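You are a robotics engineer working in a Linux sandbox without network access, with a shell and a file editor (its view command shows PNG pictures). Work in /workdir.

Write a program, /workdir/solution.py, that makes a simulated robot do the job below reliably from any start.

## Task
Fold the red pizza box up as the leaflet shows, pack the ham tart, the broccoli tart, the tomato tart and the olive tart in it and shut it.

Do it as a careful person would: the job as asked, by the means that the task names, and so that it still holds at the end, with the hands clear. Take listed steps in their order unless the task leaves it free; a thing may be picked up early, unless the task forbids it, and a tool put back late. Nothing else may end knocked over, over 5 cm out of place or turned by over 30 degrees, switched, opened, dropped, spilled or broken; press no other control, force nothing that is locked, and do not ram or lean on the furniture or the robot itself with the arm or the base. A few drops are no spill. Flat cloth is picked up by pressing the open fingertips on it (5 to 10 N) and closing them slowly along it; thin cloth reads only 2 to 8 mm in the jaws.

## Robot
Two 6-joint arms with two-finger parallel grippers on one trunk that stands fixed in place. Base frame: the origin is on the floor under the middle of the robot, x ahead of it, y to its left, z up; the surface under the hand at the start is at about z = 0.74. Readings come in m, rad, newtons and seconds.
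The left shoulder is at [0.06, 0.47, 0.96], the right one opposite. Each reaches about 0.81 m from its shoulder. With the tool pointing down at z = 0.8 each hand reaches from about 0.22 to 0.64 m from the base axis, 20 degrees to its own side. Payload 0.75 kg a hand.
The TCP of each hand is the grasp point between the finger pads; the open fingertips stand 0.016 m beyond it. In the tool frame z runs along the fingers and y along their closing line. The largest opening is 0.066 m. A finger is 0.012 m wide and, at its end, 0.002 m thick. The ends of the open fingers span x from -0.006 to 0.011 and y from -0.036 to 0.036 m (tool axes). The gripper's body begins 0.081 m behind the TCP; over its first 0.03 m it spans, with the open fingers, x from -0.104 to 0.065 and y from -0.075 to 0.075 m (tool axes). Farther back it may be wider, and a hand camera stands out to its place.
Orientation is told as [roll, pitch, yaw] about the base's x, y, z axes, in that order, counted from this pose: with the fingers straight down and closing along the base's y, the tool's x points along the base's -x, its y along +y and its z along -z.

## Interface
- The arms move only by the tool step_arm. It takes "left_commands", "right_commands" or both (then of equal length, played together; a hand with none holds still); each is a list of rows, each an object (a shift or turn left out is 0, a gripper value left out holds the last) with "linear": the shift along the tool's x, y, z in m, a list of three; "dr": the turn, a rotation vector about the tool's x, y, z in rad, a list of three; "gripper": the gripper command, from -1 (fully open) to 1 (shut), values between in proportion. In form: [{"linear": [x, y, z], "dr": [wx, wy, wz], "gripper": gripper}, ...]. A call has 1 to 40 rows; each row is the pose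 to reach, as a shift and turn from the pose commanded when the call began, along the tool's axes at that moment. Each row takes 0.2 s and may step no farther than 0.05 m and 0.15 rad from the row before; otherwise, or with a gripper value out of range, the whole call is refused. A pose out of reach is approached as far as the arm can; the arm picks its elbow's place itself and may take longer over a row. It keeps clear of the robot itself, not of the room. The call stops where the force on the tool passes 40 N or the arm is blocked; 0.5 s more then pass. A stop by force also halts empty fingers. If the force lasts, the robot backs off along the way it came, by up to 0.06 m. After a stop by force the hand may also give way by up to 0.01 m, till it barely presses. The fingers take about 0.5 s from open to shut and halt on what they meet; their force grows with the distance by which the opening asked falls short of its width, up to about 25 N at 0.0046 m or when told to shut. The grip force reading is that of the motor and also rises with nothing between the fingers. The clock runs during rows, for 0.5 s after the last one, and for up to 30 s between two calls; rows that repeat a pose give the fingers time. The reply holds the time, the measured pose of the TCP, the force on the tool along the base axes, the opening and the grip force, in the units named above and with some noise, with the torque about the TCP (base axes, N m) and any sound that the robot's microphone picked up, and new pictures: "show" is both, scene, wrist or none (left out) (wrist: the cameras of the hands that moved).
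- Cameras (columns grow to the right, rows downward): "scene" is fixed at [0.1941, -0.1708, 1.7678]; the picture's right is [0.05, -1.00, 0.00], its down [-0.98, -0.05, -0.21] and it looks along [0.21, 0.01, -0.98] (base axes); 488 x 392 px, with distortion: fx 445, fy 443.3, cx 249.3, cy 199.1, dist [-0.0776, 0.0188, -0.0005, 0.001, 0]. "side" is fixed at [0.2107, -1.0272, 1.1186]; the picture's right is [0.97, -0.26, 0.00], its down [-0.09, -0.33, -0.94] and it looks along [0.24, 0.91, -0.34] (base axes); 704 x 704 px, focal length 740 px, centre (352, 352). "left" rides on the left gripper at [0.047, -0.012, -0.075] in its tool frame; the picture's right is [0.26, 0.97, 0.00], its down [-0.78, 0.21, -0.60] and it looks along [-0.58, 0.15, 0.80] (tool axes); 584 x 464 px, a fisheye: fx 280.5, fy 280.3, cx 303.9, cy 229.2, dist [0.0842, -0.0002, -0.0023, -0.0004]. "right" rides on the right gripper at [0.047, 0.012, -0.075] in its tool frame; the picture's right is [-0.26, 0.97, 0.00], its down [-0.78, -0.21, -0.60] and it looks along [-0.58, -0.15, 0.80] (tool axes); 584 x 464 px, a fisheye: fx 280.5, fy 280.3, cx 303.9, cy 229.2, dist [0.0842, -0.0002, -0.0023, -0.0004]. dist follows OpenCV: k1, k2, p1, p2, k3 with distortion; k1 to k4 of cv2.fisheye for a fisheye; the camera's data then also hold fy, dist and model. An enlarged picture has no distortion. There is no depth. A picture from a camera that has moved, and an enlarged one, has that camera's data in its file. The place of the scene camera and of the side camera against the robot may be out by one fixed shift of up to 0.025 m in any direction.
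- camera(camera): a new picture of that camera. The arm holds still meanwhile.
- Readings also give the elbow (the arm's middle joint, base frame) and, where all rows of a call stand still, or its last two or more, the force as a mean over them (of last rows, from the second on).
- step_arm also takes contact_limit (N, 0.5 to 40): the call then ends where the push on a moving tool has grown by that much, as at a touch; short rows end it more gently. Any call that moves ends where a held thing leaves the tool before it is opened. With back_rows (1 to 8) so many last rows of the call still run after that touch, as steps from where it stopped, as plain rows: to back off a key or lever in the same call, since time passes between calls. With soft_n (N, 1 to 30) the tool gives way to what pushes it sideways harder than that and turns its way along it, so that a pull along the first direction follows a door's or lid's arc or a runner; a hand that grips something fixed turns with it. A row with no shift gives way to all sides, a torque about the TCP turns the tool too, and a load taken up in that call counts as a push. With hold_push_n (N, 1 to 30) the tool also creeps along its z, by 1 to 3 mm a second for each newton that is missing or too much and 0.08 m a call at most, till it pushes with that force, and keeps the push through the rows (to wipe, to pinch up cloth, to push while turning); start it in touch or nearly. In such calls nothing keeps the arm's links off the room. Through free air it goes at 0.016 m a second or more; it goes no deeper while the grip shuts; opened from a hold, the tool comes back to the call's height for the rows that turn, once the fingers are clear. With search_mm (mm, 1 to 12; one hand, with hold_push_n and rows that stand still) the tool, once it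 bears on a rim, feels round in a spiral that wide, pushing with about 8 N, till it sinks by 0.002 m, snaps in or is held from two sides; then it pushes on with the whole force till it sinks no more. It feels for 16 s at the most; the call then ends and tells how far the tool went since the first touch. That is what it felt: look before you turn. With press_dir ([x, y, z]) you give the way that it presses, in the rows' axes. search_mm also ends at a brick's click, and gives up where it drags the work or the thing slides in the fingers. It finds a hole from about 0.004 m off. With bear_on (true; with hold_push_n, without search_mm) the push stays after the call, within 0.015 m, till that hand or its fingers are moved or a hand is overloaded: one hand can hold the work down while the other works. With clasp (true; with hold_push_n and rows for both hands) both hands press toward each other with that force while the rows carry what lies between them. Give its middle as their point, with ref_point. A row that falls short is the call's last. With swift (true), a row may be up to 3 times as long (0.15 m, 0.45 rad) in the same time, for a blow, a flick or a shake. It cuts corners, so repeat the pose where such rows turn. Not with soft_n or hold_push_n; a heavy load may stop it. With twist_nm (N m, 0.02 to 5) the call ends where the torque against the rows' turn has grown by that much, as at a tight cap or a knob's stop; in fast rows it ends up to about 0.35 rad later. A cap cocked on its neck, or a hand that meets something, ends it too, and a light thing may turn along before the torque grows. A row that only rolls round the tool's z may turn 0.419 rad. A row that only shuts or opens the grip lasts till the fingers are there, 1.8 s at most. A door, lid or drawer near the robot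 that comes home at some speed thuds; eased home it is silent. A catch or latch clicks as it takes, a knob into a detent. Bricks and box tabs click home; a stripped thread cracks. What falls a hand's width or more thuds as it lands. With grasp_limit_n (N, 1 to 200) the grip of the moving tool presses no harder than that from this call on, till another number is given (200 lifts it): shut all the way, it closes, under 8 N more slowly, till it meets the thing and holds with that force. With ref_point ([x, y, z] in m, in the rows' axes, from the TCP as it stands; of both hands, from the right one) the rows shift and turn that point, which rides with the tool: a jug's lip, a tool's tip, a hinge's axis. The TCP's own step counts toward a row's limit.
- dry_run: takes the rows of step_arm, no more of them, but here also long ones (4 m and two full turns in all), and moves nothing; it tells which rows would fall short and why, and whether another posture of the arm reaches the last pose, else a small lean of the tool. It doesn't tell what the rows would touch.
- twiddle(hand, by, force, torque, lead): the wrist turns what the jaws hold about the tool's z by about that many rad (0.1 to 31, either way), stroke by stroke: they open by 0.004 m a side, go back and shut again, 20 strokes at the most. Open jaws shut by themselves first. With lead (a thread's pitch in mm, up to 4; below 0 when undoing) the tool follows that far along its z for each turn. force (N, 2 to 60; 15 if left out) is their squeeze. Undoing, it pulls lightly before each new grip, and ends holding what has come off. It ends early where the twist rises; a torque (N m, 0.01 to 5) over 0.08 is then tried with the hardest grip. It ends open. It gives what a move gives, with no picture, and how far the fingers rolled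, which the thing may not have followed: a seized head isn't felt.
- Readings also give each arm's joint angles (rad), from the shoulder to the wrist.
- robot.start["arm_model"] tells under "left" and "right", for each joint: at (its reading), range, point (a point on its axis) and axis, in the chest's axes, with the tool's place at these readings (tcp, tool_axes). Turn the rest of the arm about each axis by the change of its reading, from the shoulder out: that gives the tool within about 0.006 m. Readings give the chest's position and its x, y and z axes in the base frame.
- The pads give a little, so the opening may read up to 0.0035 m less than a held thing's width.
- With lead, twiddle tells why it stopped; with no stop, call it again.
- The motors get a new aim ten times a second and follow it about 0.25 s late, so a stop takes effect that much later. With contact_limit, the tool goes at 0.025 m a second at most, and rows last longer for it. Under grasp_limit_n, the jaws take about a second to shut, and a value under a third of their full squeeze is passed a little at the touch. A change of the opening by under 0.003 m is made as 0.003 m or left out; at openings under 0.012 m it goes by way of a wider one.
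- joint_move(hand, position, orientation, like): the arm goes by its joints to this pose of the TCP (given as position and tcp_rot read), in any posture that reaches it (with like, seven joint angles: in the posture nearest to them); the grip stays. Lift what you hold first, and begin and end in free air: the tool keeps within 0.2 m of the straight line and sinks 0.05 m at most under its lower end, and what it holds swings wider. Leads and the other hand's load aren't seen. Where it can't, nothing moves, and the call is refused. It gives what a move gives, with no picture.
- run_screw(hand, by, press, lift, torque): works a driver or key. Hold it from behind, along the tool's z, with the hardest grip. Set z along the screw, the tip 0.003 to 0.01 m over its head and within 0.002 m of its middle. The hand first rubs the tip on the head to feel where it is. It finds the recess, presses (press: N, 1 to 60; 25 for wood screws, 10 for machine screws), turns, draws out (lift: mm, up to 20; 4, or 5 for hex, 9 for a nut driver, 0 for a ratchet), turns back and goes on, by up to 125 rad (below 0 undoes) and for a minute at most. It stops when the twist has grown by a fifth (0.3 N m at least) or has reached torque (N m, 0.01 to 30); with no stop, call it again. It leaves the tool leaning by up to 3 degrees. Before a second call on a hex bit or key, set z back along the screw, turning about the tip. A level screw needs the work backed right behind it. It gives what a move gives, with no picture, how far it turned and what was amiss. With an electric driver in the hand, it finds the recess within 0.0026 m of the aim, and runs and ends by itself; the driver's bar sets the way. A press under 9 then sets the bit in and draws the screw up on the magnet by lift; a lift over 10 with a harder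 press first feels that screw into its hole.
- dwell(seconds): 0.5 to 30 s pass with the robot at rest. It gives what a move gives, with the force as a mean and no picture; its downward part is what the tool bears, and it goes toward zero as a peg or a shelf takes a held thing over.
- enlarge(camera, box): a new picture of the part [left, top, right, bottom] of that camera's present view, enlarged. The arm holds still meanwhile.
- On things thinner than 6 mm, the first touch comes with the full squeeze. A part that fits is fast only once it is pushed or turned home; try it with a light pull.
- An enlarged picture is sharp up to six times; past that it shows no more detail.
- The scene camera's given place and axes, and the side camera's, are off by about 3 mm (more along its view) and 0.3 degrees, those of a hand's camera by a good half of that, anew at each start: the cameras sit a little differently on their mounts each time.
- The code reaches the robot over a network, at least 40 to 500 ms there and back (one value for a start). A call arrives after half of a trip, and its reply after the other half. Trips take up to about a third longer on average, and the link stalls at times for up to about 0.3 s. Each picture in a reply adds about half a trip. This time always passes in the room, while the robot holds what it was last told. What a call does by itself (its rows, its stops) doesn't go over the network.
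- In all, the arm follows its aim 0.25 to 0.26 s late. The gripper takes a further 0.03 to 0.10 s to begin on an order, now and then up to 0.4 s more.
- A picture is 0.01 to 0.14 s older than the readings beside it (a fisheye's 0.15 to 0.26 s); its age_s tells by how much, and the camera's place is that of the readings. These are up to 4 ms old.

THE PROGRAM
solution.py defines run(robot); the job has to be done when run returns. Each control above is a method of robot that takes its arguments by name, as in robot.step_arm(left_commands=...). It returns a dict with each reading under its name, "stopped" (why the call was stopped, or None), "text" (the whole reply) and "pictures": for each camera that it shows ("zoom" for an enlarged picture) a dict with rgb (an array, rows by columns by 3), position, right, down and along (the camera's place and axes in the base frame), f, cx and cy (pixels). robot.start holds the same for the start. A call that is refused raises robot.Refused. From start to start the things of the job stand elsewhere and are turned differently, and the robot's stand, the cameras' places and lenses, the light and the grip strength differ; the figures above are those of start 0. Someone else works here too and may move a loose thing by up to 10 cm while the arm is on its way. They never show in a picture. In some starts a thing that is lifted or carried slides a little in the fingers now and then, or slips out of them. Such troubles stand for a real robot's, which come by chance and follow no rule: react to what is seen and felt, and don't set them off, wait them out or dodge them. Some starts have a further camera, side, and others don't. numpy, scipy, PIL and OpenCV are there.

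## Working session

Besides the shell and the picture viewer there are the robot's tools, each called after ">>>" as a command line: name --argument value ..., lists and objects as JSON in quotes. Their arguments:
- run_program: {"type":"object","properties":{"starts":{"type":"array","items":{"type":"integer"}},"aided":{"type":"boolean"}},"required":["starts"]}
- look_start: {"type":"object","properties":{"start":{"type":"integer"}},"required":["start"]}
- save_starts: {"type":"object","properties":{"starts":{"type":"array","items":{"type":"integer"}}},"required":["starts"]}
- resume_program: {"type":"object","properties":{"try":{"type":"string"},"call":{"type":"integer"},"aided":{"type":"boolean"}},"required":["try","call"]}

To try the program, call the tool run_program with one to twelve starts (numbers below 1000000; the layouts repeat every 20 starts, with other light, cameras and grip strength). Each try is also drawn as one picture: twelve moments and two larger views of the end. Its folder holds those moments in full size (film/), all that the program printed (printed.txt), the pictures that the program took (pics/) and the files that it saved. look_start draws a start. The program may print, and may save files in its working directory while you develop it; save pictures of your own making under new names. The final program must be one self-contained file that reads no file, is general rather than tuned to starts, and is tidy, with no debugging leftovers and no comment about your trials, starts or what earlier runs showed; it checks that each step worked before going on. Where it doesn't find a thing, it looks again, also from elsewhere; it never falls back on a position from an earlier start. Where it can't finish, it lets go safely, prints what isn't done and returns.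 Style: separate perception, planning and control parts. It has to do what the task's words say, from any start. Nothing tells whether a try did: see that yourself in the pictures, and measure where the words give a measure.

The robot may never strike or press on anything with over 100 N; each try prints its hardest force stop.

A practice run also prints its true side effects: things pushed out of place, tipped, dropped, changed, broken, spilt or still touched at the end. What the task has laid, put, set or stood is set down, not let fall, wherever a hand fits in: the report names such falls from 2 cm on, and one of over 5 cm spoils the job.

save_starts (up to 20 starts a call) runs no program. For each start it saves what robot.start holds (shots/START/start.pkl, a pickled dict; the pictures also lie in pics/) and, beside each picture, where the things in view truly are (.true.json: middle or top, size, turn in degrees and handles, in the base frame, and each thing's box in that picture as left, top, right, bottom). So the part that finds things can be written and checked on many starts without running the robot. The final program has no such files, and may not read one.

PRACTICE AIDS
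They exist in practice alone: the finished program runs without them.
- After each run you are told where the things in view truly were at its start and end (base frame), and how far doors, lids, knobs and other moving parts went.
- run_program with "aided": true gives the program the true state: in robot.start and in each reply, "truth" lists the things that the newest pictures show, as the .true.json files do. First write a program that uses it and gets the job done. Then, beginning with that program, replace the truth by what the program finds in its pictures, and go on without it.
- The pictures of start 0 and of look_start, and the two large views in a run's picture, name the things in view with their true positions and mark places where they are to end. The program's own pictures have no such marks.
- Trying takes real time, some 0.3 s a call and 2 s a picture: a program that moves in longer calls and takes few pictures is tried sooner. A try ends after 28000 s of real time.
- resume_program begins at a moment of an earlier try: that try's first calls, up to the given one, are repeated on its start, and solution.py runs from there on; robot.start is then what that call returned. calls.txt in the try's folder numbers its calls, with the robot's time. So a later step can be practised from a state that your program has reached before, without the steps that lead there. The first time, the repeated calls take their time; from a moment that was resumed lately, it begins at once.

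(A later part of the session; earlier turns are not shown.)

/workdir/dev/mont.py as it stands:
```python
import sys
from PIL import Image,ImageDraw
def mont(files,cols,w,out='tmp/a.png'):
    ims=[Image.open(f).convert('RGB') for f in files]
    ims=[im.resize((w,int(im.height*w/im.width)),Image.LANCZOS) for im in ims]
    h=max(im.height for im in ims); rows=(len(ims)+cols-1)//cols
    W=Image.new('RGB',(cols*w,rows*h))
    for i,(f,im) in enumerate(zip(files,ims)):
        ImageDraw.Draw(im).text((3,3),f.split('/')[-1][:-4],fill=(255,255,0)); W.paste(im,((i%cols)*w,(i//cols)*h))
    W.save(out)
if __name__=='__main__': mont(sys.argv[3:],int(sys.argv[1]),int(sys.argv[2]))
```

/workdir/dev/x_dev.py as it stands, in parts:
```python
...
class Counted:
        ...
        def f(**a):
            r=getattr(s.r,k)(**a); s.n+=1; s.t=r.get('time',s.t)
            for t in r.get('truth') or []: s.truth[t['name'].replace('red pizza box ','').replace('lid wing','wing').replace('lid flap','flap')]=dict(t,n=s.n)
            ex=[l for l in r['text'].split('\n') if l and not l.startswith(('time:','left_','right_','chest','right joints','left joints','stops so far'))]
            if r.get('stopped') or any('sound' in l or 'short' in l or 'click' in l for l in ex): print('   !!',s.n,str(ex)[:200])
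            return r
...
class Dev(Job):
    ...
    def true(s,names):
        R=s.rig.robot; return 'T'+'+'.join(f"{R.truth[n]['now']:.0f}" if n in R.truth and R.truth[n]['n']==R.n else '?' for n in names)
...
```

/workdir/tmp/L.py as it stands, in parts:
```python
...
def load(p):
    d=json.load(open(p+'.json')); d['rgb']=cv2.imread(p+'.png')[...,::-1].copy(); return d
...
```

```bash
cd /workdir && cat dev/c_see.py; cat sim/S.py; cat sim/a6.py; tail -40 runs/045_start0/solution.py; tail -40 runs/045_start0/printed.txt
```

```text
# ---------------------------------------------------------------------------
# Perception
# ---------------------------------------------------------------------------


class View:
    """A picture, the camera's lens and pose, and how red each pixel is."""

    FINGER = np.array([(x, y, z) for z, xs, ys in ((19, (-7, 10), (-2, 4)), (-62, (-26, 25), (5, 44)))
                       for x in xs for y in ys]) * MM

    def __init__(self, picture):
        self.lens, self.rgb = picture, np.asarray(picture["rgb"])
        self.p = np.array(picture["position"], float)
        u, _, vt = np.linalg.svd(np.stack([picture[k] for k in ("right", "down", "along")], axis=1))
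        self.R = u @ vt
        self.pivot = self.p
        self.log = np.log(cv2.GaussianBlur(self.rgb.astype(np.float32), (0, 0), 0.7) + 8)
        self.red = self.log @ np.float32([1, -2, 1])
        self.clear = np.ones(self.red.shape, np.uint8)

    def mask_hand(self, p, R, width):
        """Leave out the fingers of the hand that carries the camera, and the lens's dark rim."""
        rows, columns = np.indices(self.clear.shape)
        self.clear[np.hypot(columns - self.lens["cx"], rows - self.lens["cy"]) > 1.15 * self.lens["f"]] = 0
        t = np.linspace(0, 1, 9)[:, None, None, None]
        for sign in (1, -1):
            corners = (self.FINGER + Y * width / 2) * (1, sign, 1)
            chords = (corners[:, None] * t + corners * (1 - t)).reshape(-1, 3)
            hull = cv2.convexHull(self.project(p + chords @ R.T).astype(np.int32))
            cv2.fillConvexPoly(self.clear, hull, 0)

    def pixels(self, local):
        lens, x, y, z = self.lens, local[..., 0], local[..., 1], local[..., 2]
        if lens.get("model") == "fisheye":
            r = np.hypot(x, y) + 1e-12
            t = np.arctan2(r, z)
            scale = t * np.polyval([*lens["dist"][::-1], 1], np.minimum(t, 1.5) ** 2) / r
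            x, y = x * scale, y * scale
        else:
            z = np.maximum(z, 1e-3)
            x, y = x / z, y / z
            if lens.get("dist") is not None:
                k1, k2, p1, p2, k3 = lens["dist"]
                r2 = np.minimum(x * x + y * y, 1.5)
                scale = 1 + r2 * (k1 + r2 * (k2 + r2 * k3))
                x, y = (x * scale + 2 * p1 * x * y + p2 * (r2 + 2 * x * x),
                        y * scale + 2 * p2 * x * y + p1 * (r2 + 2 * y * y))
        return np.stack([lens["f"] * x + lens["cx"], lens.get("fy", lens["f"]) * y + lens["cy"]], axis=-1)

    def project(self, points):
        return self.pixels((points - self.p) @ self.R)

    def sample(self, image, pixels, outside=0.0):
        return map_coordinates(image, [pixels[..., 1], pixels[..., 0]], order=1, cval=outside, output=float)

    def sees(self, pixels):
        return self.sample(self.clear, pixels) > 0.99


@dataclass
class Edges:
    """Points on the box's cut edges, with where and which way round they show in a picture."""

    points: np.ndarray
    panels: np.ndarray
    pixels: np.ndarray
    normals: np.ndarray

    def __getitem__(self, which):
        return Edges(self.points[which], self.panels[which], self.pixels[which], self.normals[which])

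    def __len__(self):
        return len(self.points)

    def misfit(self, view, box, p, R):
        """Distance in pixels from each edge as seen to the box as a camera at p, R would see it."""
        local = (box.place(self.points, self.panels) - p) @ R
        return ((view.pixels(local) - self.pixels) * self.normals).sum(1)


def expected_edges(view, box, names=NAMES):
    """The rims of the red faces that are turned toward the camera and in plain sight."""
    chosen = np.isin(EDGE_PANELS, [NAMES.index(name) for name in names])
    flat, out, panels = EDGE_POINTS[chosen], EDGE_NORMALS[chosen], EDGE_PANELS[chosen]
    sight = view.p - box.place(flat, panels)
    facing = (sight * box.frames()[1][panels, :, 2]).sum(1) / np.linalg.norm(sight, axis=1)
    flat = flat + np.outer(np.sign(facing), Z * CARD / 2)
    points = box.place(flat, panels)
    pixels = view.project(points)
    along = view.project(box.place(flat + np.cross(Z, out) * MM, panels)) - pixels
    normals = along[:, ::-1] * (1, -1) / np.linalg.norm(along, axis=1)[:, None]
    across = ((view.project(box.place(flat + out * MM, panels)) - pixels) * normals).sum(1)
    normals *= np.sign(across)[:, None]
    plain = view.sees(pixels) & ~box.hides(view.p, points, panels) & (np.abs(facing) > 0.07)
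    return Edges(flat, panels, pixels, normals)[plain]


def red_steps(view, edges, reach):
    """How sharply the red falls off at each half pixel within reach of the expected edges."""
    offsets = np.arange(-reach - 2.5, reach + 2.51, 0.5)
    lines = edges.pixels[:, None] + edges.normals[:, None] * offsets[:, None]
    red = np.where(view.sees(lines), view.sample(view.red, lines), np.nan)
    smooth = (red[:, :-2] + red[:, 1:-1] + red[:, 2:]) / 3
    steps = np.where(smooth[:, :-6] > 0.4, smooth[:, :-6] - smooth[:, 6:], 0.0)
    return offsets[4:-4], np.nan_to_num(steps)


def measured_edges(view, edges, reach):
    """Those expected edges that show within reach, moved to where they do."""
    offsets, steps = red_steps(view, edges, reach)
    rows = np.arange(len(edges))
    peak = (steps[:, 1:-1] >= steps[:, :-2]) & (steps[:, 1:-1] > steps[:, 2:])
    nearness = 1 - 0.4 * np.abs(offsets[1:-1]) / reach
    best = (np.minimum(steps[:, 1:-1], 0.6) * peak * nearness).argmax(1) + 1
    before, top, after = (steps[rows, best + k] for k in (-1, 0, 1))
    shift = offsets[best] + 0.25 * (before - after) / np.minimum(before - 2 * top + after, -1e-6)
    found = (top > 0.2) & peak[rows, best - 1]
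    return replace(edges, pixels=edges.pixels + edges.normals * shift[:, None])[found]


def robust_solve(misfit, start, spread, scale, rounds=3):
    """Gauss-Newton on pixel misfits, heeding outliers little; each unknown is drawn toward 0."""
    x = start.copy()
    for _ in range(rounds):
        r = misfit(x)
        J = np.stack([(misfit(x + 1e-6 * e) - r) / 1e-6 for e in np.eye(len(x))], axis=1)
        weight = 0.25 / (1 + (r / scale) ** 2) ** 2
        information = J.T @ (J * weight[:, None]) + np.diag(spread ** -2.0)
        x -= np.linalg.solve(information, J.T @ (r * weight) + x / spread ** 2)
    return x, np.sqrt(np.diag(np.linalg.inv(information)))


@dataclass
class Sighting:
    """The box as fitted to a picture."""

    box: Box
    edges: Edges
    share: float
    doubt: dict


def fit_box(view, box, reaches, loose=(), slack=1.0, names=NAMES):
    """Fit the box's place and its creases' angles to the edges in a picture.

    The loose creases may be at any angle, the others near the known one. Slack
    scales how far the camera's height and lean are distrusted.
    """
    creases = [name for name in NAMES[1:] if name in loose or abs(box.angles[name]) > 0.01]
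    spread = vec(0.03, 0.03, 1.5 * MM * slack, 0.2, rad(0.4) * slack, rad(0.4) * slack,
                 *(rad(30 if name in loose else 1.5) for name in creases))

    def state(x):
        angles = {name: box.angles[name] + change for name, change in zip(creases, x[6:])}
        lean = rot_x(x[4]) @ rot_y(x[5])
        return (Box(box.p + x[:3], box.heading + x[3], {**box.angles, **angles}),
                view.pivot + lean @ (view.p - view.pivot), lean @ view.R)

    x, leaned = np.zeros(len(spread)), copy(view)
    for reach in reaches:
        fitted, leaned.p, leaned.R = state(x)
        expected = expected_edges(leaned, fitted, names)
        edges = measured_edges(view, expected, reach)
        x, doubt = robust_solve(lambda x: edges.misfit(view, *state(x)), x, spread, max(1.0, reach / 2))
    edges = edges[np.abs(edges.misfit(view, *state(x))) < 1.2]
    return Sighting(state(x)[0], edges, len(edges) / max(len(expected), 60),
                    {"place": np.hypot(*doubt[:2]), **dict(zip(creases, doubt[6:]))})


def scan_creases(view, box, names, low, high):
    """The box with these creases at the common angle at which their panels' edges show best."""
    def score(angle):
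        edges = expected_edges(view, box.bent(**dict.fromkeys(names, angle)), carried_by(names[0]))
        steps = red_steps(view, edges, 1.5)[1].max(1)
        return np.clip(steps, 0, 0.5).sum() / (len(edges) + 8)

    best = max(np.arange(low, high, rad(2) / len(names)), key=score)
    return box.bent(**dict.fromkeys(names, best))


def search_box(view, box, headings, radius):
    """The box moved to where, within radius of its place, its red shape fits the picture best."""
    cell, half = 4 * MM, 100
    count = int(radius / cell) + half
    dx, dy = np.meshgrid(*[np.arange(-count, count + 1) * cell] * 2)
    pixels = view.project(np.stack([box.p[0] + dx, box.p[1] + dy, np.full_like(dx, TABLE)], axis=-1))
    seen = view.sees(pixels)
    red = np.clip((view.sample(view.red - np.median(view.red), pixels) - 0.3) / 0.25, 0, 1) * seen
    inside, beside = np.float32(red - 0.35 * seen), np.float32(red)
    best = (-np.inf, box)
    for heading in headings:
        shape = np.zeros((2 * half + 1, 2 * half + 1), np.float32)
        for outline in replace(box, heading=heading).outlines():
            rays = outline - view.p
            shadow = view.p + rays * ((TABLE - view.p[2]) / np.minimum(rays[:, 2:], -0.02))
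            cv2.fillConvexPoly(shape, np.round((shadow - box.p)[:, :2] / cell + half).astype(np.int32), 1)
        rim = cv2.dilate(shape, np.ones((9, 9))) - shape
        score = cv2.matchTemplate(inside, shape, cv2.TM_CCORR) - 2 * cv2.matchTemplate(beside, rim, cv2.TM_CCORR)
        _, top, _, place = cv2.minMaxLoc(score)
        if top > best[0]:
            shift = (vec(*place, 0) - (count - half) * (X + Y)) * cell
            best = (top, replace(box, p=box.p + shift, heading=heading))
    return best[1]


@dataclass
class Shot:
    """A wrist picture of the flat blank, for calibrating the arm that took it."""

    q: np.ndarray
    view: View
    edges: Edges


def calibrate(arm, shots, box, box_known):
    """Find the arm's joint offsets and its camera's seat; returns the box and the misfit in pixels."""
    shift, place = (6 * MM, 1e-5) if box_known else (2 * MM, 0.03)
    spread = vec(*[0.05] * 6, *[shift] * 3, *[2 * MM] * 3, *[0.004] * 3, place, place, 3 * place)

    def apply(x):
        arm.offset, arm.shift, arm.seat = x[:6], x[6:9], x[9:15]
        return replace(box, p=box.p + vec(*x[15:17], 0), heading=box.heading + x[17])

    def misfit(x):
        moved = apply(x)
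        return np.concatenate([s.edges.misfit(s.view, moved, *arm.camera(s.q)) for s in shots])

    x = np.zeros(len(spread))
    for scale in (40, 6, 2):
        x, _ = robust_solve(misfit, x, spread, scale)
    error = np.median(np.abs(misfit(x)))
    return apply(x), error


exec(open('/workdir/tmp/L.py').read())
import mujoco
def V(a): return ' '.join(f'{x:.6g}' for x in np.ravel(a))
LEN={'front wall':176,'wall top':169,'inner wall':169,'back wall':176,'lid':164,'flap':152}
class Sim:
    "my own model of the blank and two floating hands"
    def __init__(s,rest={},peak={},mu_t=.25,mu_c=.4,mu_f=.55,My=.3,scale={},p=(.4,-.23),heading=0.,klin=(2500,2500,1300),start={},lock=False,tarts=False):
        meshes=[];
        def body(n):
            P=PANELS[n]; o=PANELS[P.parent].hinge*(P.parent!='base') if P.parent else None
            h=P.hinge*(n!='base'); c=P.corners-h
            if n=='base': c=c*(85/86.5,90/91.6,1)
            meshes.append(f'<mesh name="{n}" vertex="{V(np.concatenate([c+Z*CARD/2,c-Z*CARD/2]))}"/>')
            g=f'<geom name="{n}" type="mesh" mesh="{n}" density="170" friction="{mu_c}" rgba=".8 .25 .25 1" contype="1" conaffinity="7"/>'
            if n=='base': head=f'<body name="base" pos="{p[0]} {p[1]} {TABLE+CARD/2}" euler="0 0 {heading}"><freejoint/>'
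            else: head=f'<body name="{n}" pos="{V(h-o)}"><joint name="{n}" axis="{V(np.cross(P.out,Z))}" range="-1.6 2.7" armature="2e-5" damping=".002"/>'
            return head+g+''.join(body(k) for k,q in PANELS.items() if q.parent==n)+'</body>'
        blank=body('base')
        F=finger_points(0.)[:120].reshape(20,6,3); tip,root=F[0],F[-1]; ext=root+(root-tip)*(27/70)*vec(.3,.3,1)
        meshes.append(f'<mesh name="f0" vertex="{V(np.concatenate([tip,root,ext]))}"/><mesh name="f1" vertex="{V(np.concatenate([tip,root,ext])*(1,-1,1))}"/>')
        hands=''
        for h,y in (('right',-.2),('left',.2)):
            fs=''.join(f'<body name="{h}{i}"><joint name="{h}{i}" type="slide" axis="0 {1-2*i} 0" range="0 .033" damping="60" armature=".2"/><geom name="{h}{i}" type="mesh" mesh="f{i}" mass=".03" friction="{mu_f}" priority="2" contype="2" conaffinity="5" rgba=".3 .3 .3 1"/></body>' for i in (0,1))
            hands+=f'<body name="{h}" pos=".35 {y} 1.1" euler="0 3.14159 0" gravcomp="1"><freejoint name="{h}"/><inertial pos="0 0 0" mass="1" diaginertia=".005 .005 .005"/><geom name="{h}palm" type="box" size=".0845 .075 .015" pos="-.0195 0 -.096" contype="2" conaffinity="5" rgba=".5 .5 .5 .25"/>{fs.replace("<body ","<body gravcomp=\"1\" ")}</body>'
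        eq=''.join(f'<joint joint1="{h}0" joint2="{h}1" solref=".004 1"/>' for h in ('right','left'))
        if lock: eq+=''.join(f'<joint joint1="{n}" polycoef="1.5708 0 0 0 0" solref=".004 1"/>' for n in ('front wall','wall top','inner wall'))
        xml=f'''<mujoco><compiler angle="radian"/><option timestep=".001" cone="elliptic" impratio="10" integrator="implicitfast"/><default><geom solref=".004 1" solimp=".95 .99 .001"/></default><asset>{''.join(meshes)}</asset><worldbody>
<geom name="table" type="plane" size="1 1 .1" pos="0 0 {TABLE}" friction="{mu_t}" priority="1" contype="4" conaffinity="3"/>{blank}{hands}</worldbody><equality>{eq}</equality></mujoco>'''
        s.m=m=mujoco.MjModel.from_xml_string(xml); s.d=d=mujoco.MjData(m); s.N=NAMES[1:]
        s.qa=np.array([m.joint(n).qposadr[0] for n in s.N]); s.da=np.array([m.joint(n).dofadr[0] for n in s.N]); s.ja=np.array([m.joint(n).id for n in s.N])
        s.My=np.array([My*scale.get(n,1)*LEN.get(n,48 if 'ear' in n else 159 if 'wing' in n else 176)/176 for n in s.N])
        s.rest=rad([float(rest.get(n,0)) for n in s.N]); s.peak=np.array([rad(peak[n]) if n in peak else r/.65+rad(15.5) if r>0 else rad(15.5) for n,r in zip(s.N,s.rest)])
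        d.qpos[s.qa]=[rad(start[n]) if n in start else r for n,r in zip(s.N,s.rest)]; s.klin=np.array(klin,float); s.grip=25.
        mujoco.mj_forward(m,d); s.goal={h:Way(*s.pose(h)) for h in ('right','left')}; s.frames=[]; s.vel={}
        for h in s.goal: d.joint(h+'0').qpos=d.joint(h+'1').qpos=.033
        s.law()
    def pose(s,h='right'): b=s.d.body(h); return b.xpos.copy(),b.xmat.reshape(3,3).copy()
    def width(s,h='right'): return s.d.joint(h+'0').qpos[0]+s.d.joint(h+'1').qpos[0]
    def law(s):
        q=s.d.qpos[s.qa]; e=rad(15.5); s.peak=np.maximum(s.peak,q)
        s.rest=np.maximum(s.rest,.63*(q-e)); s.rest=np.minimum(s.rest,q+rad(20))
        k=s.My/(e+.37*(s.peak-e)); m=s.m
        m.jnt_stiffness[s.ja]=k; m.qpos_spring[s.qa]=s.rest; m.dof_frictionloss[s.da]=k*rad(3)
    def put(s,w,h='right'):
        j=s.d.joint(h); j.qpos[:3]=w.p; j.qpos[3:]=Rotation.from_matrix(w.R).as_quat(scalar_first=True); j.qvel[:]=0
        s.d.joint(h+'0').qpos=s.d.joint(h+'1').qpos=w.width/2; s.goal[h]=w; mujoco.mj_forward(s.m,s.d)
    def tick(s,n=1):
        d=s.d
        for _ in range(n):
            for h,w in s.goal.items():
                p,R=s.pose(h); j=d.joint(h); da=s.m.joint(h).dofadr[0]
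                s.m.dof_damping[da:da+3]=150; s.m.dof_damping[da+3:da+6]=2
                f=s.klin*(w.p-p)+w.force+150*s.vel.get(h,0); E=w.R@R.T; t=40*.5*vec(E[2,1]-E[1,2],E[0,2]-E[2,0],E[1,0]-E[0,1])+w.torque
                d.xfrc_applied[s.m.body(h).id]=np.concatenate([f,t]); g=np.clip((w.width-(.0046 if w.width<=0 else 0)-s.width(h))*25/.0046,-s.grip,25)
                d.joint(h+'0').qfrc_applied=d.joint(h+'1').qfrc_applied=g
            s.law(); mujoco.mj_step(s.m,d,4)
    def move(s,ways,h='right',speed=.04,turn=.5,hold=.15):
        if not isinstance(ways,dict): ways={h:ways}
        for i in range(len(next(iter(ways.values())))):
            a={h:s.goal[h] for h in ways}; b={h:ways[h][i] for h in ways}
            T=max(max(np.linalg.norm(b[h].p-a[h].p)/speed,np.linalg.norm(rotvec(a[h].R.T@b[h].R))/turn,abs(b[h].width-a[h].width)/.1,np.linalg.norm(b[h].force-a[h].force)/60,.02) for h in a)
            n=int(T/.02)+1
            s.vel={h:(b[h].p-a[h].p)/(n*.02) for h in a}
            for k in range(n):
                for h in a: s.goal[h]=a[h].toward(b[h],(k+1)/n)
                s.tick(5)
        s.vel={}; s.tick(int(hold/.004))
    def ang(s,*names): return [float(deg(s.d.qpos[s.qa[s.N.index(n)]])) for n in names]
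    def box(s):
        b=s.d.body('base'); R=b.xmat.reshape(3,3); return Box(b.xpos-Z*CARD/2,np.arctan2(R[1,0],R[0,0]),dict(zip(s.N,s.d.qpos[s.qa].copy())))
    def force(s,h='right'): w=s.goal[h]; return s.klin*(w.p-s.pose(h)[0])+w.force
    def rep(s,*names,h='right'):
        b=s.box(); return '+'.join(f'{a:.0f}' for a in s.ang(*names))+f' w{s.width(h)*1000:.0f} F{s.force(h).round(0)} box{((b.p-(.4,-.23,TABLE))*1000).round(0)} h{deg(b.heading):.0f}'
    def snap(s,text='',right=Y,up=Z,centre=None,half=.11,size=260):
        m,d=s.m,s.d; im=np.full((size,size,3),255,np.uint8); c=s.box().at(0,.08,.06) if centre is None else centre
        px=lambda P:np.stack([size/2+(P-c)@right/half*size/2,size/2-(P-c)@up/half*size/2],-1)
        for g in range(1,m.ngeom):
            if m.geom_type[g]==7: i=m.geom_dataid[g]; v=m.mesh_vert[m.mesh_vertadr[i]:m.mesh_vertadr[i]+m.mesh_vertnum[i]]
            else: v=np.array([(a,b,e) for a in(-1,1) for b in(-1,1) for e in(-1,1)])*m.geom_size[g]
            P=d.geom_xpos[g]+v@d.geom_xmat[g].reshape(3,3).T; n=m.geom(g).name
            col=(0,140,0) if 'ear' in n or 'wing' in n else (200,170,170) if 'side' in n else (0,0,220) if n in PANELS else (60,60,60)
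            cv2.polylines(im,[cv2.convexHull((px(P)*16).astype(np.int32))],True,col,1,cv2.LINE_AA,4)
        cv2.putText(im,text,(2,12),0,.38,(0,0,0)); s.frames.append(im)
TRAY={'left side':87,'right side':87,'left front ear':80,'right front ear':80,'left back ear':82,'right back ear':82}
exec(open('/workdir/sim/S.py').read())
N=['front wall','wall top','inner wall','left side','left front ear']
A=lambda S,n=3:'+'.join(f'{a:.0f}' for a in S.ang(*N[:n]))
for lap,drag in ((16,0),(20,0),(20,3),(24,3)):
  L=[]; ok=0; rng=np.random.default_rng(1)
  for i in range(24):
        inner,mu_t,mu_f,mu_c,sc=rng.uniform((30,.25,.4,.35,.7),(55,.8,.7,.6,1.1)); err=rng.uniform(-2.5,2.5,2)
        S=Sim({**TRAY,'front wall':rng.uniform(48,54),'wall top':5,'inner wall':inner,'left side':81,'right side':81},peak={'inner wall':152,'front wall':90,'left side':150,'right side':150},mu_c=mu_c,mu_t=mu_t,mu_f=mu_f,scale={'inner wall':sc}); S.tick(50)
        P=[w.shifted(vec(0,*err)*MM) for w in lock_path(S.box(),1,lap*MM,drag*MM)]; S.put(P[0]); S.move([P[1]]); L=[]; F=0
        for w in P[2:]: S.move([w],hold=0.05); L.append(A(S)+f'/{-S.force()[2]:.0f}'); F=max(F,-S.force()[2])
        good=sum(S.ang(*N[:3]))>255; ok+=good
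        if not good or F>30: print('  ',vec(inner,mu_t*100,mu_f*100,mu_c*100,sc*100,*err).round(),*L)
  print(lap,drag,ok)
        pickle.dump((view.p,view.R,view.pivot,np.packbits(view.clear),b.p,b.heading,b.angles,{n:t['now'] for n,t in R.truth.items() if 'now' in t and t['n']==R.n},int(view.rgb.sum())),open(f'look{R.n:03d}.pkl','wb'))
    def zoom(s,P,half,c='side'):
        v=s.cams[c]; x,y=v.project(np.array(P)); H,W=v.lens['hw']; a=half*v.lens['f']/np.linalg.norm(P-v.p); b=a*H/W
        return s.rig.robot.enlarge(camera=c,box=[int(max(0,x-a)),int(max(0,y-b)),int(min(W,x+a)),int(min(H,y+b))])
    def save(s,name):
        R=s.rig.robot; s.rig.robot=None; rp=s.rig.reply; s.rig.reply=None
        pickle.dump((R.n,s.__dict__),open(f'ck_{name}.pkl','wb')); s.rig.robot=R; s.rig.reply=rp; print(f'## {name} call {R.n} t {R.t:.0f}')
def begin(robot):
    import sys,types
    m=sys.modules['sol']=types.ModuleType('sol')
    for k,c in list(globals().items()):
        if isinstance(c,type) and c.__module__==__name__: c.__module__='sol'; setattr(m,k,c)
    if 'STATE' in globals():
        n,d=pickle.loads(zlib.decompress(base64.b64decode(STATE)))
        j=Dev.__new__(Dev); j.__dict__=d; j.rig.robot=Counted(robot,n); j.rig.reply=robot.start; return j
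    j=Dev(Rig(Counted(robot))); j.cams={}
    for c in ('side','scene'):
        if c in robot.start['pictures']:
            v=View(robot.start['pictures'][c]); v.lens={k:x for k,x in v.lens.items() if k!='rgb'}; v.lens['hw']=v.rgb.shape[:2]; v.rgb=v.log=v.red=v.clear=None; j.cams[c]=v
    return j
def run(robot):
    j=begin(robot); rig,arm=j.rig,j.right
    N=['front wall','wall top','inner wall']
    path=lock_path(j.box,1)
    rig.travel(arm,path[0],TABLE+.14); rig.settle(arm); rig.move(arm,[path[1]],speed=.01)
    for w in path[2:]:
        rig.move(arm,[w],speed=.004,hold=1)
        j.log((arm.pose()[0]-w.p)*1000,arm.width*1000,arm.grip_force,arm.force,j.true(N+['left side','left front ear']),j.where())
    rig.picture(arm); j.save('sq')
    for k in (3,6):
        rig.move(arm,[replace(w.shifted(-Z*k*MM),force=-Z*15)],speed=.002,hold=2)
        j.log((arm.pose()[0]-w.p)*1000,arm.width*1000,arm.grip_force,arm.force,j.true(N+['left side','left front ear']))
    j.zoom(j.box.at(0,.07,.04),.12); rig.note(rig.robot.dwell(seconds=20)); j.log(j.true(N))
    rig.move(arm,[replace(w,width=.03),replace(w,width=.066),replace(w,width=.066).shifted(Z*.08)]); rig.picture(arm); j.log(j.true(N+['left side','left front ear']),j.where())
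    st=Stance(j.box.at(0,-.02,CARD),j.box.R@Y,1)
    st=j.stand(st,0.)
    for d in (0,-.01,-.02):
        rig.move(arm,[st.way(0.,press=15).shifted(Y*d)],speed=.004); j.log('drag',(st.as_felt(arm).anchor-st.anchor)*1000,arm.force,j.where())
    rig.move(arm,[st.way(0.,height=.1)])
STATE='eJytWAtYE1cWTkjCQwUpWkUpiloFlVIrtYBQLooUhRIr1qrVCnnPpEkmThJigK3WyqsO39Y6lBVb1PpE1tfydFu9aLWruCrSYgEtvoqiCMFuxRcueyeTCLIk2n69X76Z3LnnnHvuf/45595Zxc+jh3IsLSGX+xc6gOKRuIKmeDpCha6J6P96euLHNDMiIAkxoaeF6I9MqzKhP3wRqdZZxvgqmVxPY04Ubwap7lHh63CpjMYGUrwPcQ0zPCAe18jUIj0u0fVIueowwqCSykiaGqYxqLWmoCQJQcqC1AaVHheRpMhEU4OSSJmE0Oj0pEGiR6qUwCJJUy4aKSuyno7nZNDRXDGdRSfSAfHceF4GjY2kBFK9SStjVJzkoXRONjvKo7gRtFAojOtGzXKJ5+hpcU60d+WojNZ5lXvB0L2xV1KHNgG23w5oNMwsSIEWMgJ7iZkMG2Wbyhl1JuRET2Gh7IDWO+hz7/scMkYNYsqZkMt1Mv0zDT9/s3gr0GG4vD+rPNaqt0Ntvk4m+tNd4otxke5PN6qSiZ4dld9p1JmUiaRJWjvojXuaTZh/v1wqNO/8Pj6kDnxTmevcMawK+NUSSS5nzKDXBIn9TRDPy6SxpTnRswUP7rald5uhz78if/yhcxk8c+vr4xHrMuGm1iPjB4mT4a+/eePru83ALT14OyDWgEDD3XD3rEzQ+rC7zJS6BrR81BHjjfRZOhhxqR6jY8H+5uQZOSFvUwMUJK5NkhOkRIaeHtzAtAJKwD7of93IKe/T/2aaVxULlleU3NI8qiyTcJfbCQTSnHLg0AX1iYu3wd6DXbmnvq4FZVOvu+7BO8Ho24XHPaOkICWgoGCb+h5o8zZLlbduszgJ1IRB44jFyblN4uL6nUB4zPerieZPYQq4Gn79lRLLou2Bi/Rmr/E8eESTXAPe9Li5POBMC9xheMStS7sKOWfla6PN7aDk+uUtFVHVYOSRpuzv874DHZgXOWbQWLh3+bebXUdfg52fhY7es+umxctMmuIrCJHKkgMXWtKRNbtx7VGIcb3xTdOiXdPqwJQFUyYVDakCcxZnhp4/biUI1z43GPdv/HbJsxjF1t1I5n2VPxzEG4Y0xGlWQ4705MOsk8aI3fl7Xs5H3Dh048Wb1YgLJc2FkVma1WDNjopcGvUbLmx9Y6aVG5jiCSsw/A/mC2c9QS432CPOs9RRFnSREGq1SCN1YKHBitdUK17xvfB6HqzIJBarlTasLK3qGxtWLi0sVq1WrE5ZsarvhRUKtbNISjKZNRt5LUAFE0P0dGfjjXlipdgL2BBrb5j9tfQpNLB3ocEmP7PG9K0tdu8suthU+xYjasMfxLgDsHZE1potyvlw2KrkLFPpcuh07q8np0d+Aeb9J2wf2bAB6pbc34GlVLAehtlfWXfNA//d8FJkXVvohJK2B5GTh//KH+n+ONKiF2Xfj+mteQnvuMTDa1vLpyWEBoOCg9ry1Alj4ZuVHhnj4mTQ950lD9/KT4T3xywWpPpGsX7E2rcXvmhEulrwKLLeOH1hmPtUMG1I8Ku1x8eDVdsWuxymp4DBG9p4KeeCQIHZv6yCN5Z9E4T201cfZGHfu3cXk/zNTyGPLbCfSJP+9vaLVFwjWPlouvZM9lE4amfL7KDuNlYv2VFduFWRvuxSgxmeDZtXUZ5aCQOPbfY+tiobzN9jXJeWUwl1tHDP9nozUM569cBgFQ1dWV7DXWPMIxetyoPRUTePnnjc690/NXFZoY8bhj0pA/bSQE8BuA3YxH8dFlhUfCwFANM6wK+Yo/xHWAu4PPiL95rm/QyKSpd1bhPeBRcrT3UWnM6He6eaEteV3QW1q02RrvOaWRyM9nk2tvmXOFP4LhCduzMpbGk2MC9qPv/agmcn/tzoj4ZfmF8DB5676e9yvgXWX/lcMEB/Fcr3ru2+3dEOqsZ/tiAxpBrq5r7vFrPiO9i07rs0r0mDYMWpoHe/evEabFyyM3nfPlvixzKwLOvb/ql9X1cfdW0N+aAReOVgC8QFR+CcjcWhc6E11uscxbrd7VPOY5R7sHO7P+8qWQKxugizx4zEiNgatt/GjoOhm+s9Ho5b+a1htWLa2IGJEYH7vc53jF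8Z0W1ptlhjwylnnUSkEpGoRGFLo13fDsmZkdy8H9CZaGZHUXeUvbHCP6aH8tJ2+5iV+xx8eRPRCLZemXlsR+xRuOwFn31x2naH2Z5BzFU+zXPTeTNM74qeLDZVwvezx/5dsGgTCEj+ohr7pBLG8vM4wkYziJOcGpMcroYpwz64VtxQCI9T45L8qVQ4L/jkA58uW7bHSnIMYoPtiOPxJOGXIecHYh4o3ZdRPDGxwlL6Z6K7rfQ7osMWcuodSXojUIcUB13aeBauGpNxcMmBG2zhd8HQzhDXKGjlcC6HwwSpazrlVsLTs0FC5UejUMnYk9cAOUlo9H5GkUrVIx7kM5szekSbVdyVGfTTE9oeAY6iPrP8lzKrwABco5GRfWyIRl28J+Ret4q4iUWSD1mJWFsAKZ4Kl/bq8uUqkbZX341BzM9yBHxi9d20hZtjSjptVi0SRmapPWoelofssmSIpk9010df+Tnw5F2rrrtFzOLWU1KP7nn6vOp/z7Y0S7D6OPHfAfgh6kjn0yJ9vBjMPu3HjUT9wPcCZ9q0PVi5//fj6kRVAv6K1Q8D2ijwJSLbaZk9FjtR/PdwmbHXcVkl07ASrlpCh+txor9TjY1CXwZ/XRpyvxr4hipm4UQHPHRtqO/J5jvWTbOVpHa1U7cHRr/U2g6oCxiH+LgG9n4rKb6UMDqa+p9zBjlNziqHHoenbJjkXQfZLUy79ZghUhEISgepUPcW3el8FoTFxJIPBreB15CNvB/rWG2unI6NyvJjg+AkWYF6KRxbz9SrJxApZEk6dG6p9BQn1N7ZTTlhRjqhygn9MmkDxSMVYlro6BV0hJ/9jMzUD3nNjogbt9rBhDcmvRSaWQ43Zl6O1bmcBUnBW2ZHIix1TXMG3h9eB/cvHWIc79kGokoDWr9paD28tU1d8SWCyXfTwoteddYFC7R4CqGnlYVcyxtFKGghcl4mZT60SFQMpYTMLlMnkWkQhfVIimWL0oj+Pi9X0Ga5Zlb9CeDsNRR8f/E43HjdF+01up6TK2x9LwIZ6TUli++afx9Xtpx/3RwaY4ZxDGWGFcFjM/fgTcurn5MrkxEz3LBqwDItA4RzE9a4z2VTszIPIRAblVbTmyzERPYUy5IFuxbMNHRYZ3pppcy+5TRyGdf1t14BO2lAi3JyZ/7PJXDBkV3bhFHrQVfRndoEcRRk7++Ap9aPjqdSmQolZRLlbHQA7CHm4ZQTpWGLPJUbkJsJ2dyEFi4ipnIj6jnkpaNYOeblayL9aVVhEZj1OCIhCkF+YOIbOT8g8CSBn7gfQnELSauZv/aFIljyrfAn4IfAbLpc8fqPnZH7/SrmxqCQPPbx9Ii3gbsL+am8yFyKGI+Vuy3XYubKlEOBBGM+D8VzKYEKV+P9wen0vN9JPP1XY6arxVfA1hVpCT/V5rOfxTLpoP8BuX/Y7A=='
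[0.7 1.2 0.3] 65.6 0.1 [ 9.7  7.3 -4.2] T60+9+82+81+83 [ 410. -253.]
[0.4 0.4 5.4] 65.6 0.0 [-8.9 -5.2  2.1] T70+10+87+81+85 [ 410. -256.]
[1.  1.5 7.2] 65.6 0.0 [-8.4 -6.2  3.4] T78+10+94+81+87 [ 410. -256.]
[ 2.5 -0.4 14.7] 66.0 1.2 [-12.4 -12.3  13.8] T78+10+96+82+87 [ 411. -255.]
[ 2.4  5.6 10.1] 25.6 1.4 [8.3 8.3 3.1] T90+12+111+84+91 [ 413. -246.]
[ 3.2  3.  15.7] 20.2 14.3 [-12.9 -10.6  16.4] T90+15+118+84+90 [ 413. -248.]
[ 6.5  3.7 25.6] 18.0 21.5 [-12.9 -11.6  25.7] T90+21+121+85+90 [ 416. -245.]
[ 7.1  3.5 29.4] 15.6 15.3 [-16.  -16.6  30.4] T90+31+122+86+90 [ 417. -244.]
## sq call 411 t 1070
[ 7.8  6.5 22.5] 8.4 19.0 [-8.6 -8.6 25.3] T90+57+122+88+90
[ 8.3  6.5 18.1] 8.4 19.3 [-10.7  -9.1  24.7] T90+60+120+88+90
T90+61+119
T52+34+61+88+86 [ 414. -250.]
drag [ 1.8  0.9 -0. ] [ 3.2  1.7 12.4] [ 414. -250.]
drag [ 0.5 -1.5  0.1] [10.5 11.1  7.2] [ 413. -252.]
drag [ -1.4 -11.2   0. ] [ 9.3 11.6  7.5] [ 411. -261.]
```

```bash
cd /workdir && grep -n "" runs/042_start0/printed.txt | cut -c1-170 | head -70; echo; grep -A30 "== inner" runs/036_start0/printed.txt | cut -c1-150 | head -50; python3 -c "
import json
d=json.load(open('shots/0/pics/'+[f for f in __import__('os').listdir('shots/0/pics') if f.endswith('scene.true.json')][0]))
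for t in (d if isinstance(d,list) else d.get('things',d)): print(json.dumps(t)[:420])
"
```

```text
1:== inner wall 0 1 0.0
2:  saw#238 n215 0.71 [ 406.8 -230.1] z0.5 h-1.3  
3:lift w 63.6 63.2 56.4 T18+22
4:  saw#249 n217 0.71 [ 408.  -233.2] z0.6 h-1.0 1+6 T3+5
5:lift w 63.0 59.6 52.2 T18+28
6:  saw#260 n216 0.71 [ 410.2 -242.1] z0.7 h-0.2 2+7 T3+8
7:lift w 62.9 62.8 54.8 T18+36
8:  saw#271 n218 0.70 [ 410.6 -245. ] z0.7 h-0.2 5+10 T4+12
9:lift w 62.7 62.0 53.6 T17+45
10:  saw#282 n217 0.71 [ 411.2 -247.3] z0.9 h-0.3 8+14 T5+18
11:   CHEAT iw:14>18
12:lift w 62.3 62.4 51.2 T16+54
13:  saw#293 n221 0.71 [ 411.8 -250.3] z0.7 h-0.2 7+21 T5+24
14:lift w 62.2 56.0 42.4 T18+72
15:  saw#304 n221 0.72 [ 412.3 -251.7] z0.3 h-0.4 10+30 T7+34
16:   CHEAT iw:30>34
17:over 22.9 125.0 w 22.5 22.6 0.1 a 0.9 -0.1 F 14.8 T17+100 [ 408. -262.]
18:  saw#314 n231 0.73 [ 413.8 -264.5] z-0.1 h-0.4 10+48 T7+51
19:over 32.8 175.0 w 5.4 14.0 24.8 a 2.1 0.7 F 17.8 T7+152 [ 410. -271.]
20:dwelt T5+154
21:  saw#325 n207 0.67 [ 415.1 -271.3] z-0.5 h-0.7 48+47 T7+92
22:   CHEAT wt:48>7 iw:47>92
23:   all wt:7 iw:92 ls:86 lfe:79 lbe:81 rs:86 rfe:80 rbe:82
24:held 1.8 24.6
25:## iw call 332 t 889
26:  saw#334 n184 0.75 [ 402.8 -213.5] z-0.5 h0.3  
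27:lift w 65.5 62.0 57.2 T36
28:  saw#343 n204 0.72 [ 403.9 -219.2] z0.1 h0.4 11 T12
29:   all fw:12 wt:7 iw:93 ls:86 lfe:79 lbe:81 rs:86 rfe:80 rbe:82
30:lift w 62.6 61.2 54.4 T49
31:  saw#354 n206 0.73 [ 404.6 -224.7] z0.4 h1.0 19 T19
32:   all fw:19 wt:7 iw:93 ls:84 lfe:79 lbe:81 rs:84 rfe:80 rbe:82
33:lift w 62.3 62.2 53.4 T60
34:  saw#365 n208 0.75 [ 406.9 -231.8] z0.7 h0.4 26 T26
35:   all fw:26 wt:7 iw:93 ls:82 lfe:79 lbe:81 rs:82 rfe:80 rbe:82
36:lift w 62.1 56.2 44.8 T84
37:  saw#374 n167 0.74 [ 408.1 -235.5] z0.7 h0.2 41 T42
38:   all fw:42 wt:7 iw:93 ls:82 lfe:79 lbe:81 rs:82 rfe:80 rbe:82
39:## fl call 374 t 977
40:over 20.0 95.0 w 57.2 57.2 0.1 a 2.6 0.1 F 14.5 T51+7+93+80+82 [ 405. -239.]
41:over 20.0 95.0 w 55.1 56.4 0.0 a 2.6 -0.0 F 9.4 T65+7+93+84+82 [ 405. -239.]
42:over 20.0 95.0 w 53.1 52.2 0.1 a 2.8 -0.1 F 10.8 T78+7+93+87+82 [ 405. -239.]
43:over 20.0 95.0 w 50.8 49.8 0.0 a 1.1 0.3 F 12.0 T88+7+93+89+82 [ 406. -241.]
44:over 20.0 95.0 w 45.4 43.8 0.3 a 0.1 0.7 F 11.0 T81+7+92+88+82 [ 407. -258.]
45:dwelt T82
46:  saw#389 n157 0.74 [ 411.5 -255.4] z0.3 h0.2 44 T45
47:   all fw:45 wt:7 iw:92 ls:82 lfe:79 lbe:80 rs:81 rfe:80 rbe:82
48:## fw call 389 t 1024
49:[-0.8  4.   8.8] 66.0 0.1 [5.  9.1 6.7] T62+7+104+82+98
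50:[ 0.9  5.4 10.6] 66.0 0.1 [-1.   1.9 16.7] T66+8+111+91+97
51:[ 1.3  7.1 21.5] 66.0 0.2 [-3.6  2.6 33.7] T66+8+111+91+97
52:   !! 401 ['stopped in row 5 (right hand): the force on the tool passed its limit at 48 N (the readings are from after the stop); the commanded pose is now the measure
53:[ 5.4 10.5 31.3] 47.2 3.5 [-0.2 -0.2 -1.4] T64+8+111+91+89
54:   !! 403 ['stopped in row 15 (right hand): the force on the tool passed its limit at 45 N (the readings are from after the stop); the commanded pose is now the measur
55:[ 5.5 15.7 35.4] 30.4 0.0 [-1.6 -2.9 -0.5] T65+9+110+91+88
56:[ 5.4 20.3 37.3] 0.0 19.1 [-4.7  6.9 29. ] T66+10+109+91+89
57:[ 5.6 21.5 36.9] 0.0 19.8 [-6.3  6.1 34.4] T65+10+109+91+88
58:[ 5.8 23.7 35.9] 0.0 19.4 [-8.1  5.2 34.8] T62+11+109+91+88
59:T35+7+93+90+85

{"name": "red pizza box", "centre": [0.376, -0.22, 0.741], "size": [0.173, 0.183, 0.003], "yaw": -171.0, "tilt": 0, "foot_top_z": [0.74, 0.743], "box": [237, 171, 316, 253]}
{"name": "ham tart", "centre": [0.365, 0.156, 0.758], "size": [0.054, 0.054, 0.022], "yaw": 80.0, "tilt": 21, "foot_top_z": [0.736, 0.779], "box": [99, 197, 121, 218]}
{"name": "red pizza box inside", "top": [0.376, -0.221, 0.743], "size": [0.146, 0.146], "yaw": -171.0}
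{"name": "broccoli tart", "centre": [0.377, 0.021, 0.759], "size": [0.054, 0.054, 0.022], "yaw": 151.0, "tilt": 0, "foot_top_z": [0.748, 0.77], "box": [157, 191, 180, 215]}
{"name": "tomato tart", "centre": [0.457, 0.164, 0.759], "size": [0.054, 0.054, 0.022], "yaw": 106.0, "tilt": 0, "foot_top_z": [0.748, 0.77], "box": [99, 156, 122, 177]}
{"name": "olive tart", "centre": [0.536, -0.019, 0.756], "size": [0.054, 0.054, 0.022], "yaw": -139.0, "tilt": 14, "foot_top_z": [0.736, 0.775], "box": [180, 128, 203, 151]}
{"name": "red pizza box front wall", "centre": [0.358, -0.103, 0.741], "moves": "turns", "axis": [0.99, 0.15, 0.0], "pivot": [0.362, -0.129, 0.741], "now": -0.0, "shut_open": [90.0, 0.0], "box": [211, 218, 237, 255]}
{"name": "red pizza box wall top", "centre": [0.354, -0.073, 0.741], "moves": "turns", "axis": [0.99, 0.15, 0.0], "pivot": [0.354, -0.077, 0.741], "now": -0.0, "shut_open": [90.0, 0.0], "box": [208, 216, 214, 253]}
{"name": "red pizza box right front ear", "centre": [0.247, -0.121, 0.741], "handles": [[0.248, -0.097, 0.741]], "moves": "turns", "axis": [0.99, 0.15, 0.0], "pivot": [0.25, -0.15, 0.741], "now": -0.0, "shut_open": [90.0, 0.0], "box": [213, 253, 241, 276]}
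{"name": "red pizza box inner wall", "centre": [0.349, -0.044, 0.741], "handles": [[0.347, -0.026, 0.741]], "moves": "turns", "axis": [0.99, 0.15, 0.0], "pivot": [0.353, -0.07, 0.741], "now": -0.0, "shut_open": [90.0, 0.0], "box": [185, 185, 211, 254]}
{"name": "red pizza box right side", "centre": [0.264, -0.237, 0.741], "moves": "turns", "axis": [-0.15, 0.99, 0.0], "pivot": [0.291, -0.233, 0.741], "now": 0.0, "shut_open": [90.0, 0.0], "box": [238, 248, 300, 275]}
{"name": "serving slate", "centre": [0.46, 0.085, 0.744], "size": [0.18, 0.18, 0.008], "yaw": -90.0, "tilt": 0, "foot_top_z": [0.74, 0.748], "box": [111, 132, 186, 208]}
{"name": "red pizza box left front ear", "centre": [0.47, -0.087, 0.741], "handles": [[0.456, -0.066, 0.741]], "moves": "turns", "axis": [0.99, 0.15, 0.0], "pivot": [0.475, -0.115, 0.741], "now": -0.0, "shut_open": [90.0, 0.0], "box": [205, 159, 221, 173]}
{"name": "red pizza box left side", "centre": [0.488, -0.203, 0.741], "moves": "turns", "axis": [0.15, -0.99, 0.0], "pivot": [0.462, -0.207, 0.741], "now": 0.0, "shut_open": [90.0, 0.0], "box": [238, 151, 306, 178]}
{"name": "red pizza box back wall", "centre": [0.394, -0.337, 0.741], "moves": "turns", "axis": [-0.99, -0.15, 0.0], "pivot": [0.39, -0.31, 0.741], "now": -0.0, "shut_open": [90.0, 0.0], "box": [307, 169, 339, 243]}
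{"name": "red pizza box right back ear", "centre": [0.282, -0.353, 0.741], "handles": [[0.29, -0.375, 0.741]], "moves": "turns", "axis": [-0.99, -0.15, 0.0], "pivot": [0.277, -0.324, 0.741], "now": 0.0, "shut_open": [90.0, 0.0], "box": [326, 243, 343, 258]}
```

```bash
cd /workdir && ls runs/045_start0/ runs/045_start0/pics | head -60; tail -25 runs/045_start0/calls.txt | cut -c1-200
```

```text
runs/045_start0/:
calls.txt
ck_sq.pkl
film
film.png
pics
printed.txt
solution.py

runs/045_start0/pics:
459_right.json
459_right.png
473_right.json
473_right.png
476_zoom.json
476_zoom.png
480_right.json
480_right.png
402 1053.4 s step_arm
403 1057.3 s step_arm
404 1059.6 s step_arm
405 1061.7 s step_arm
406 1063.5 s step_arm
407 1065.4 s step_arm
408 1067.3 s step_arm
409 1069.1 s step_arm
410 1070.5 s step_arm
411 1070.8 s camera
412 1072.7 s step_arm
413 1074.3 s step_arm
414 1074.7 s enlarge
415 1095.6 s dwell
416 1097.9 s step_arm
417 1098.2 s camera
418 1100.4 s step_arm
419 1102.4 s step_arm
420 1103.8 s step_arm
421 1105.2 s step_arm
422 1107.1 s step_arm
423 1108.3 s step_arm
424 1110.0 s step_arm
425 1111.7 s step_arm
426 1113.6 s step_arm
```

```bash
cd /workdir && python3 dev/mont.py 2 700 runs/045_start0/pics/473_right.png runs/045_start0/pics/476_zoom.png runs/045_start0/pics/480_right.png runs/045_start0/pics/459_right.png
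```

```text
(no output)
```

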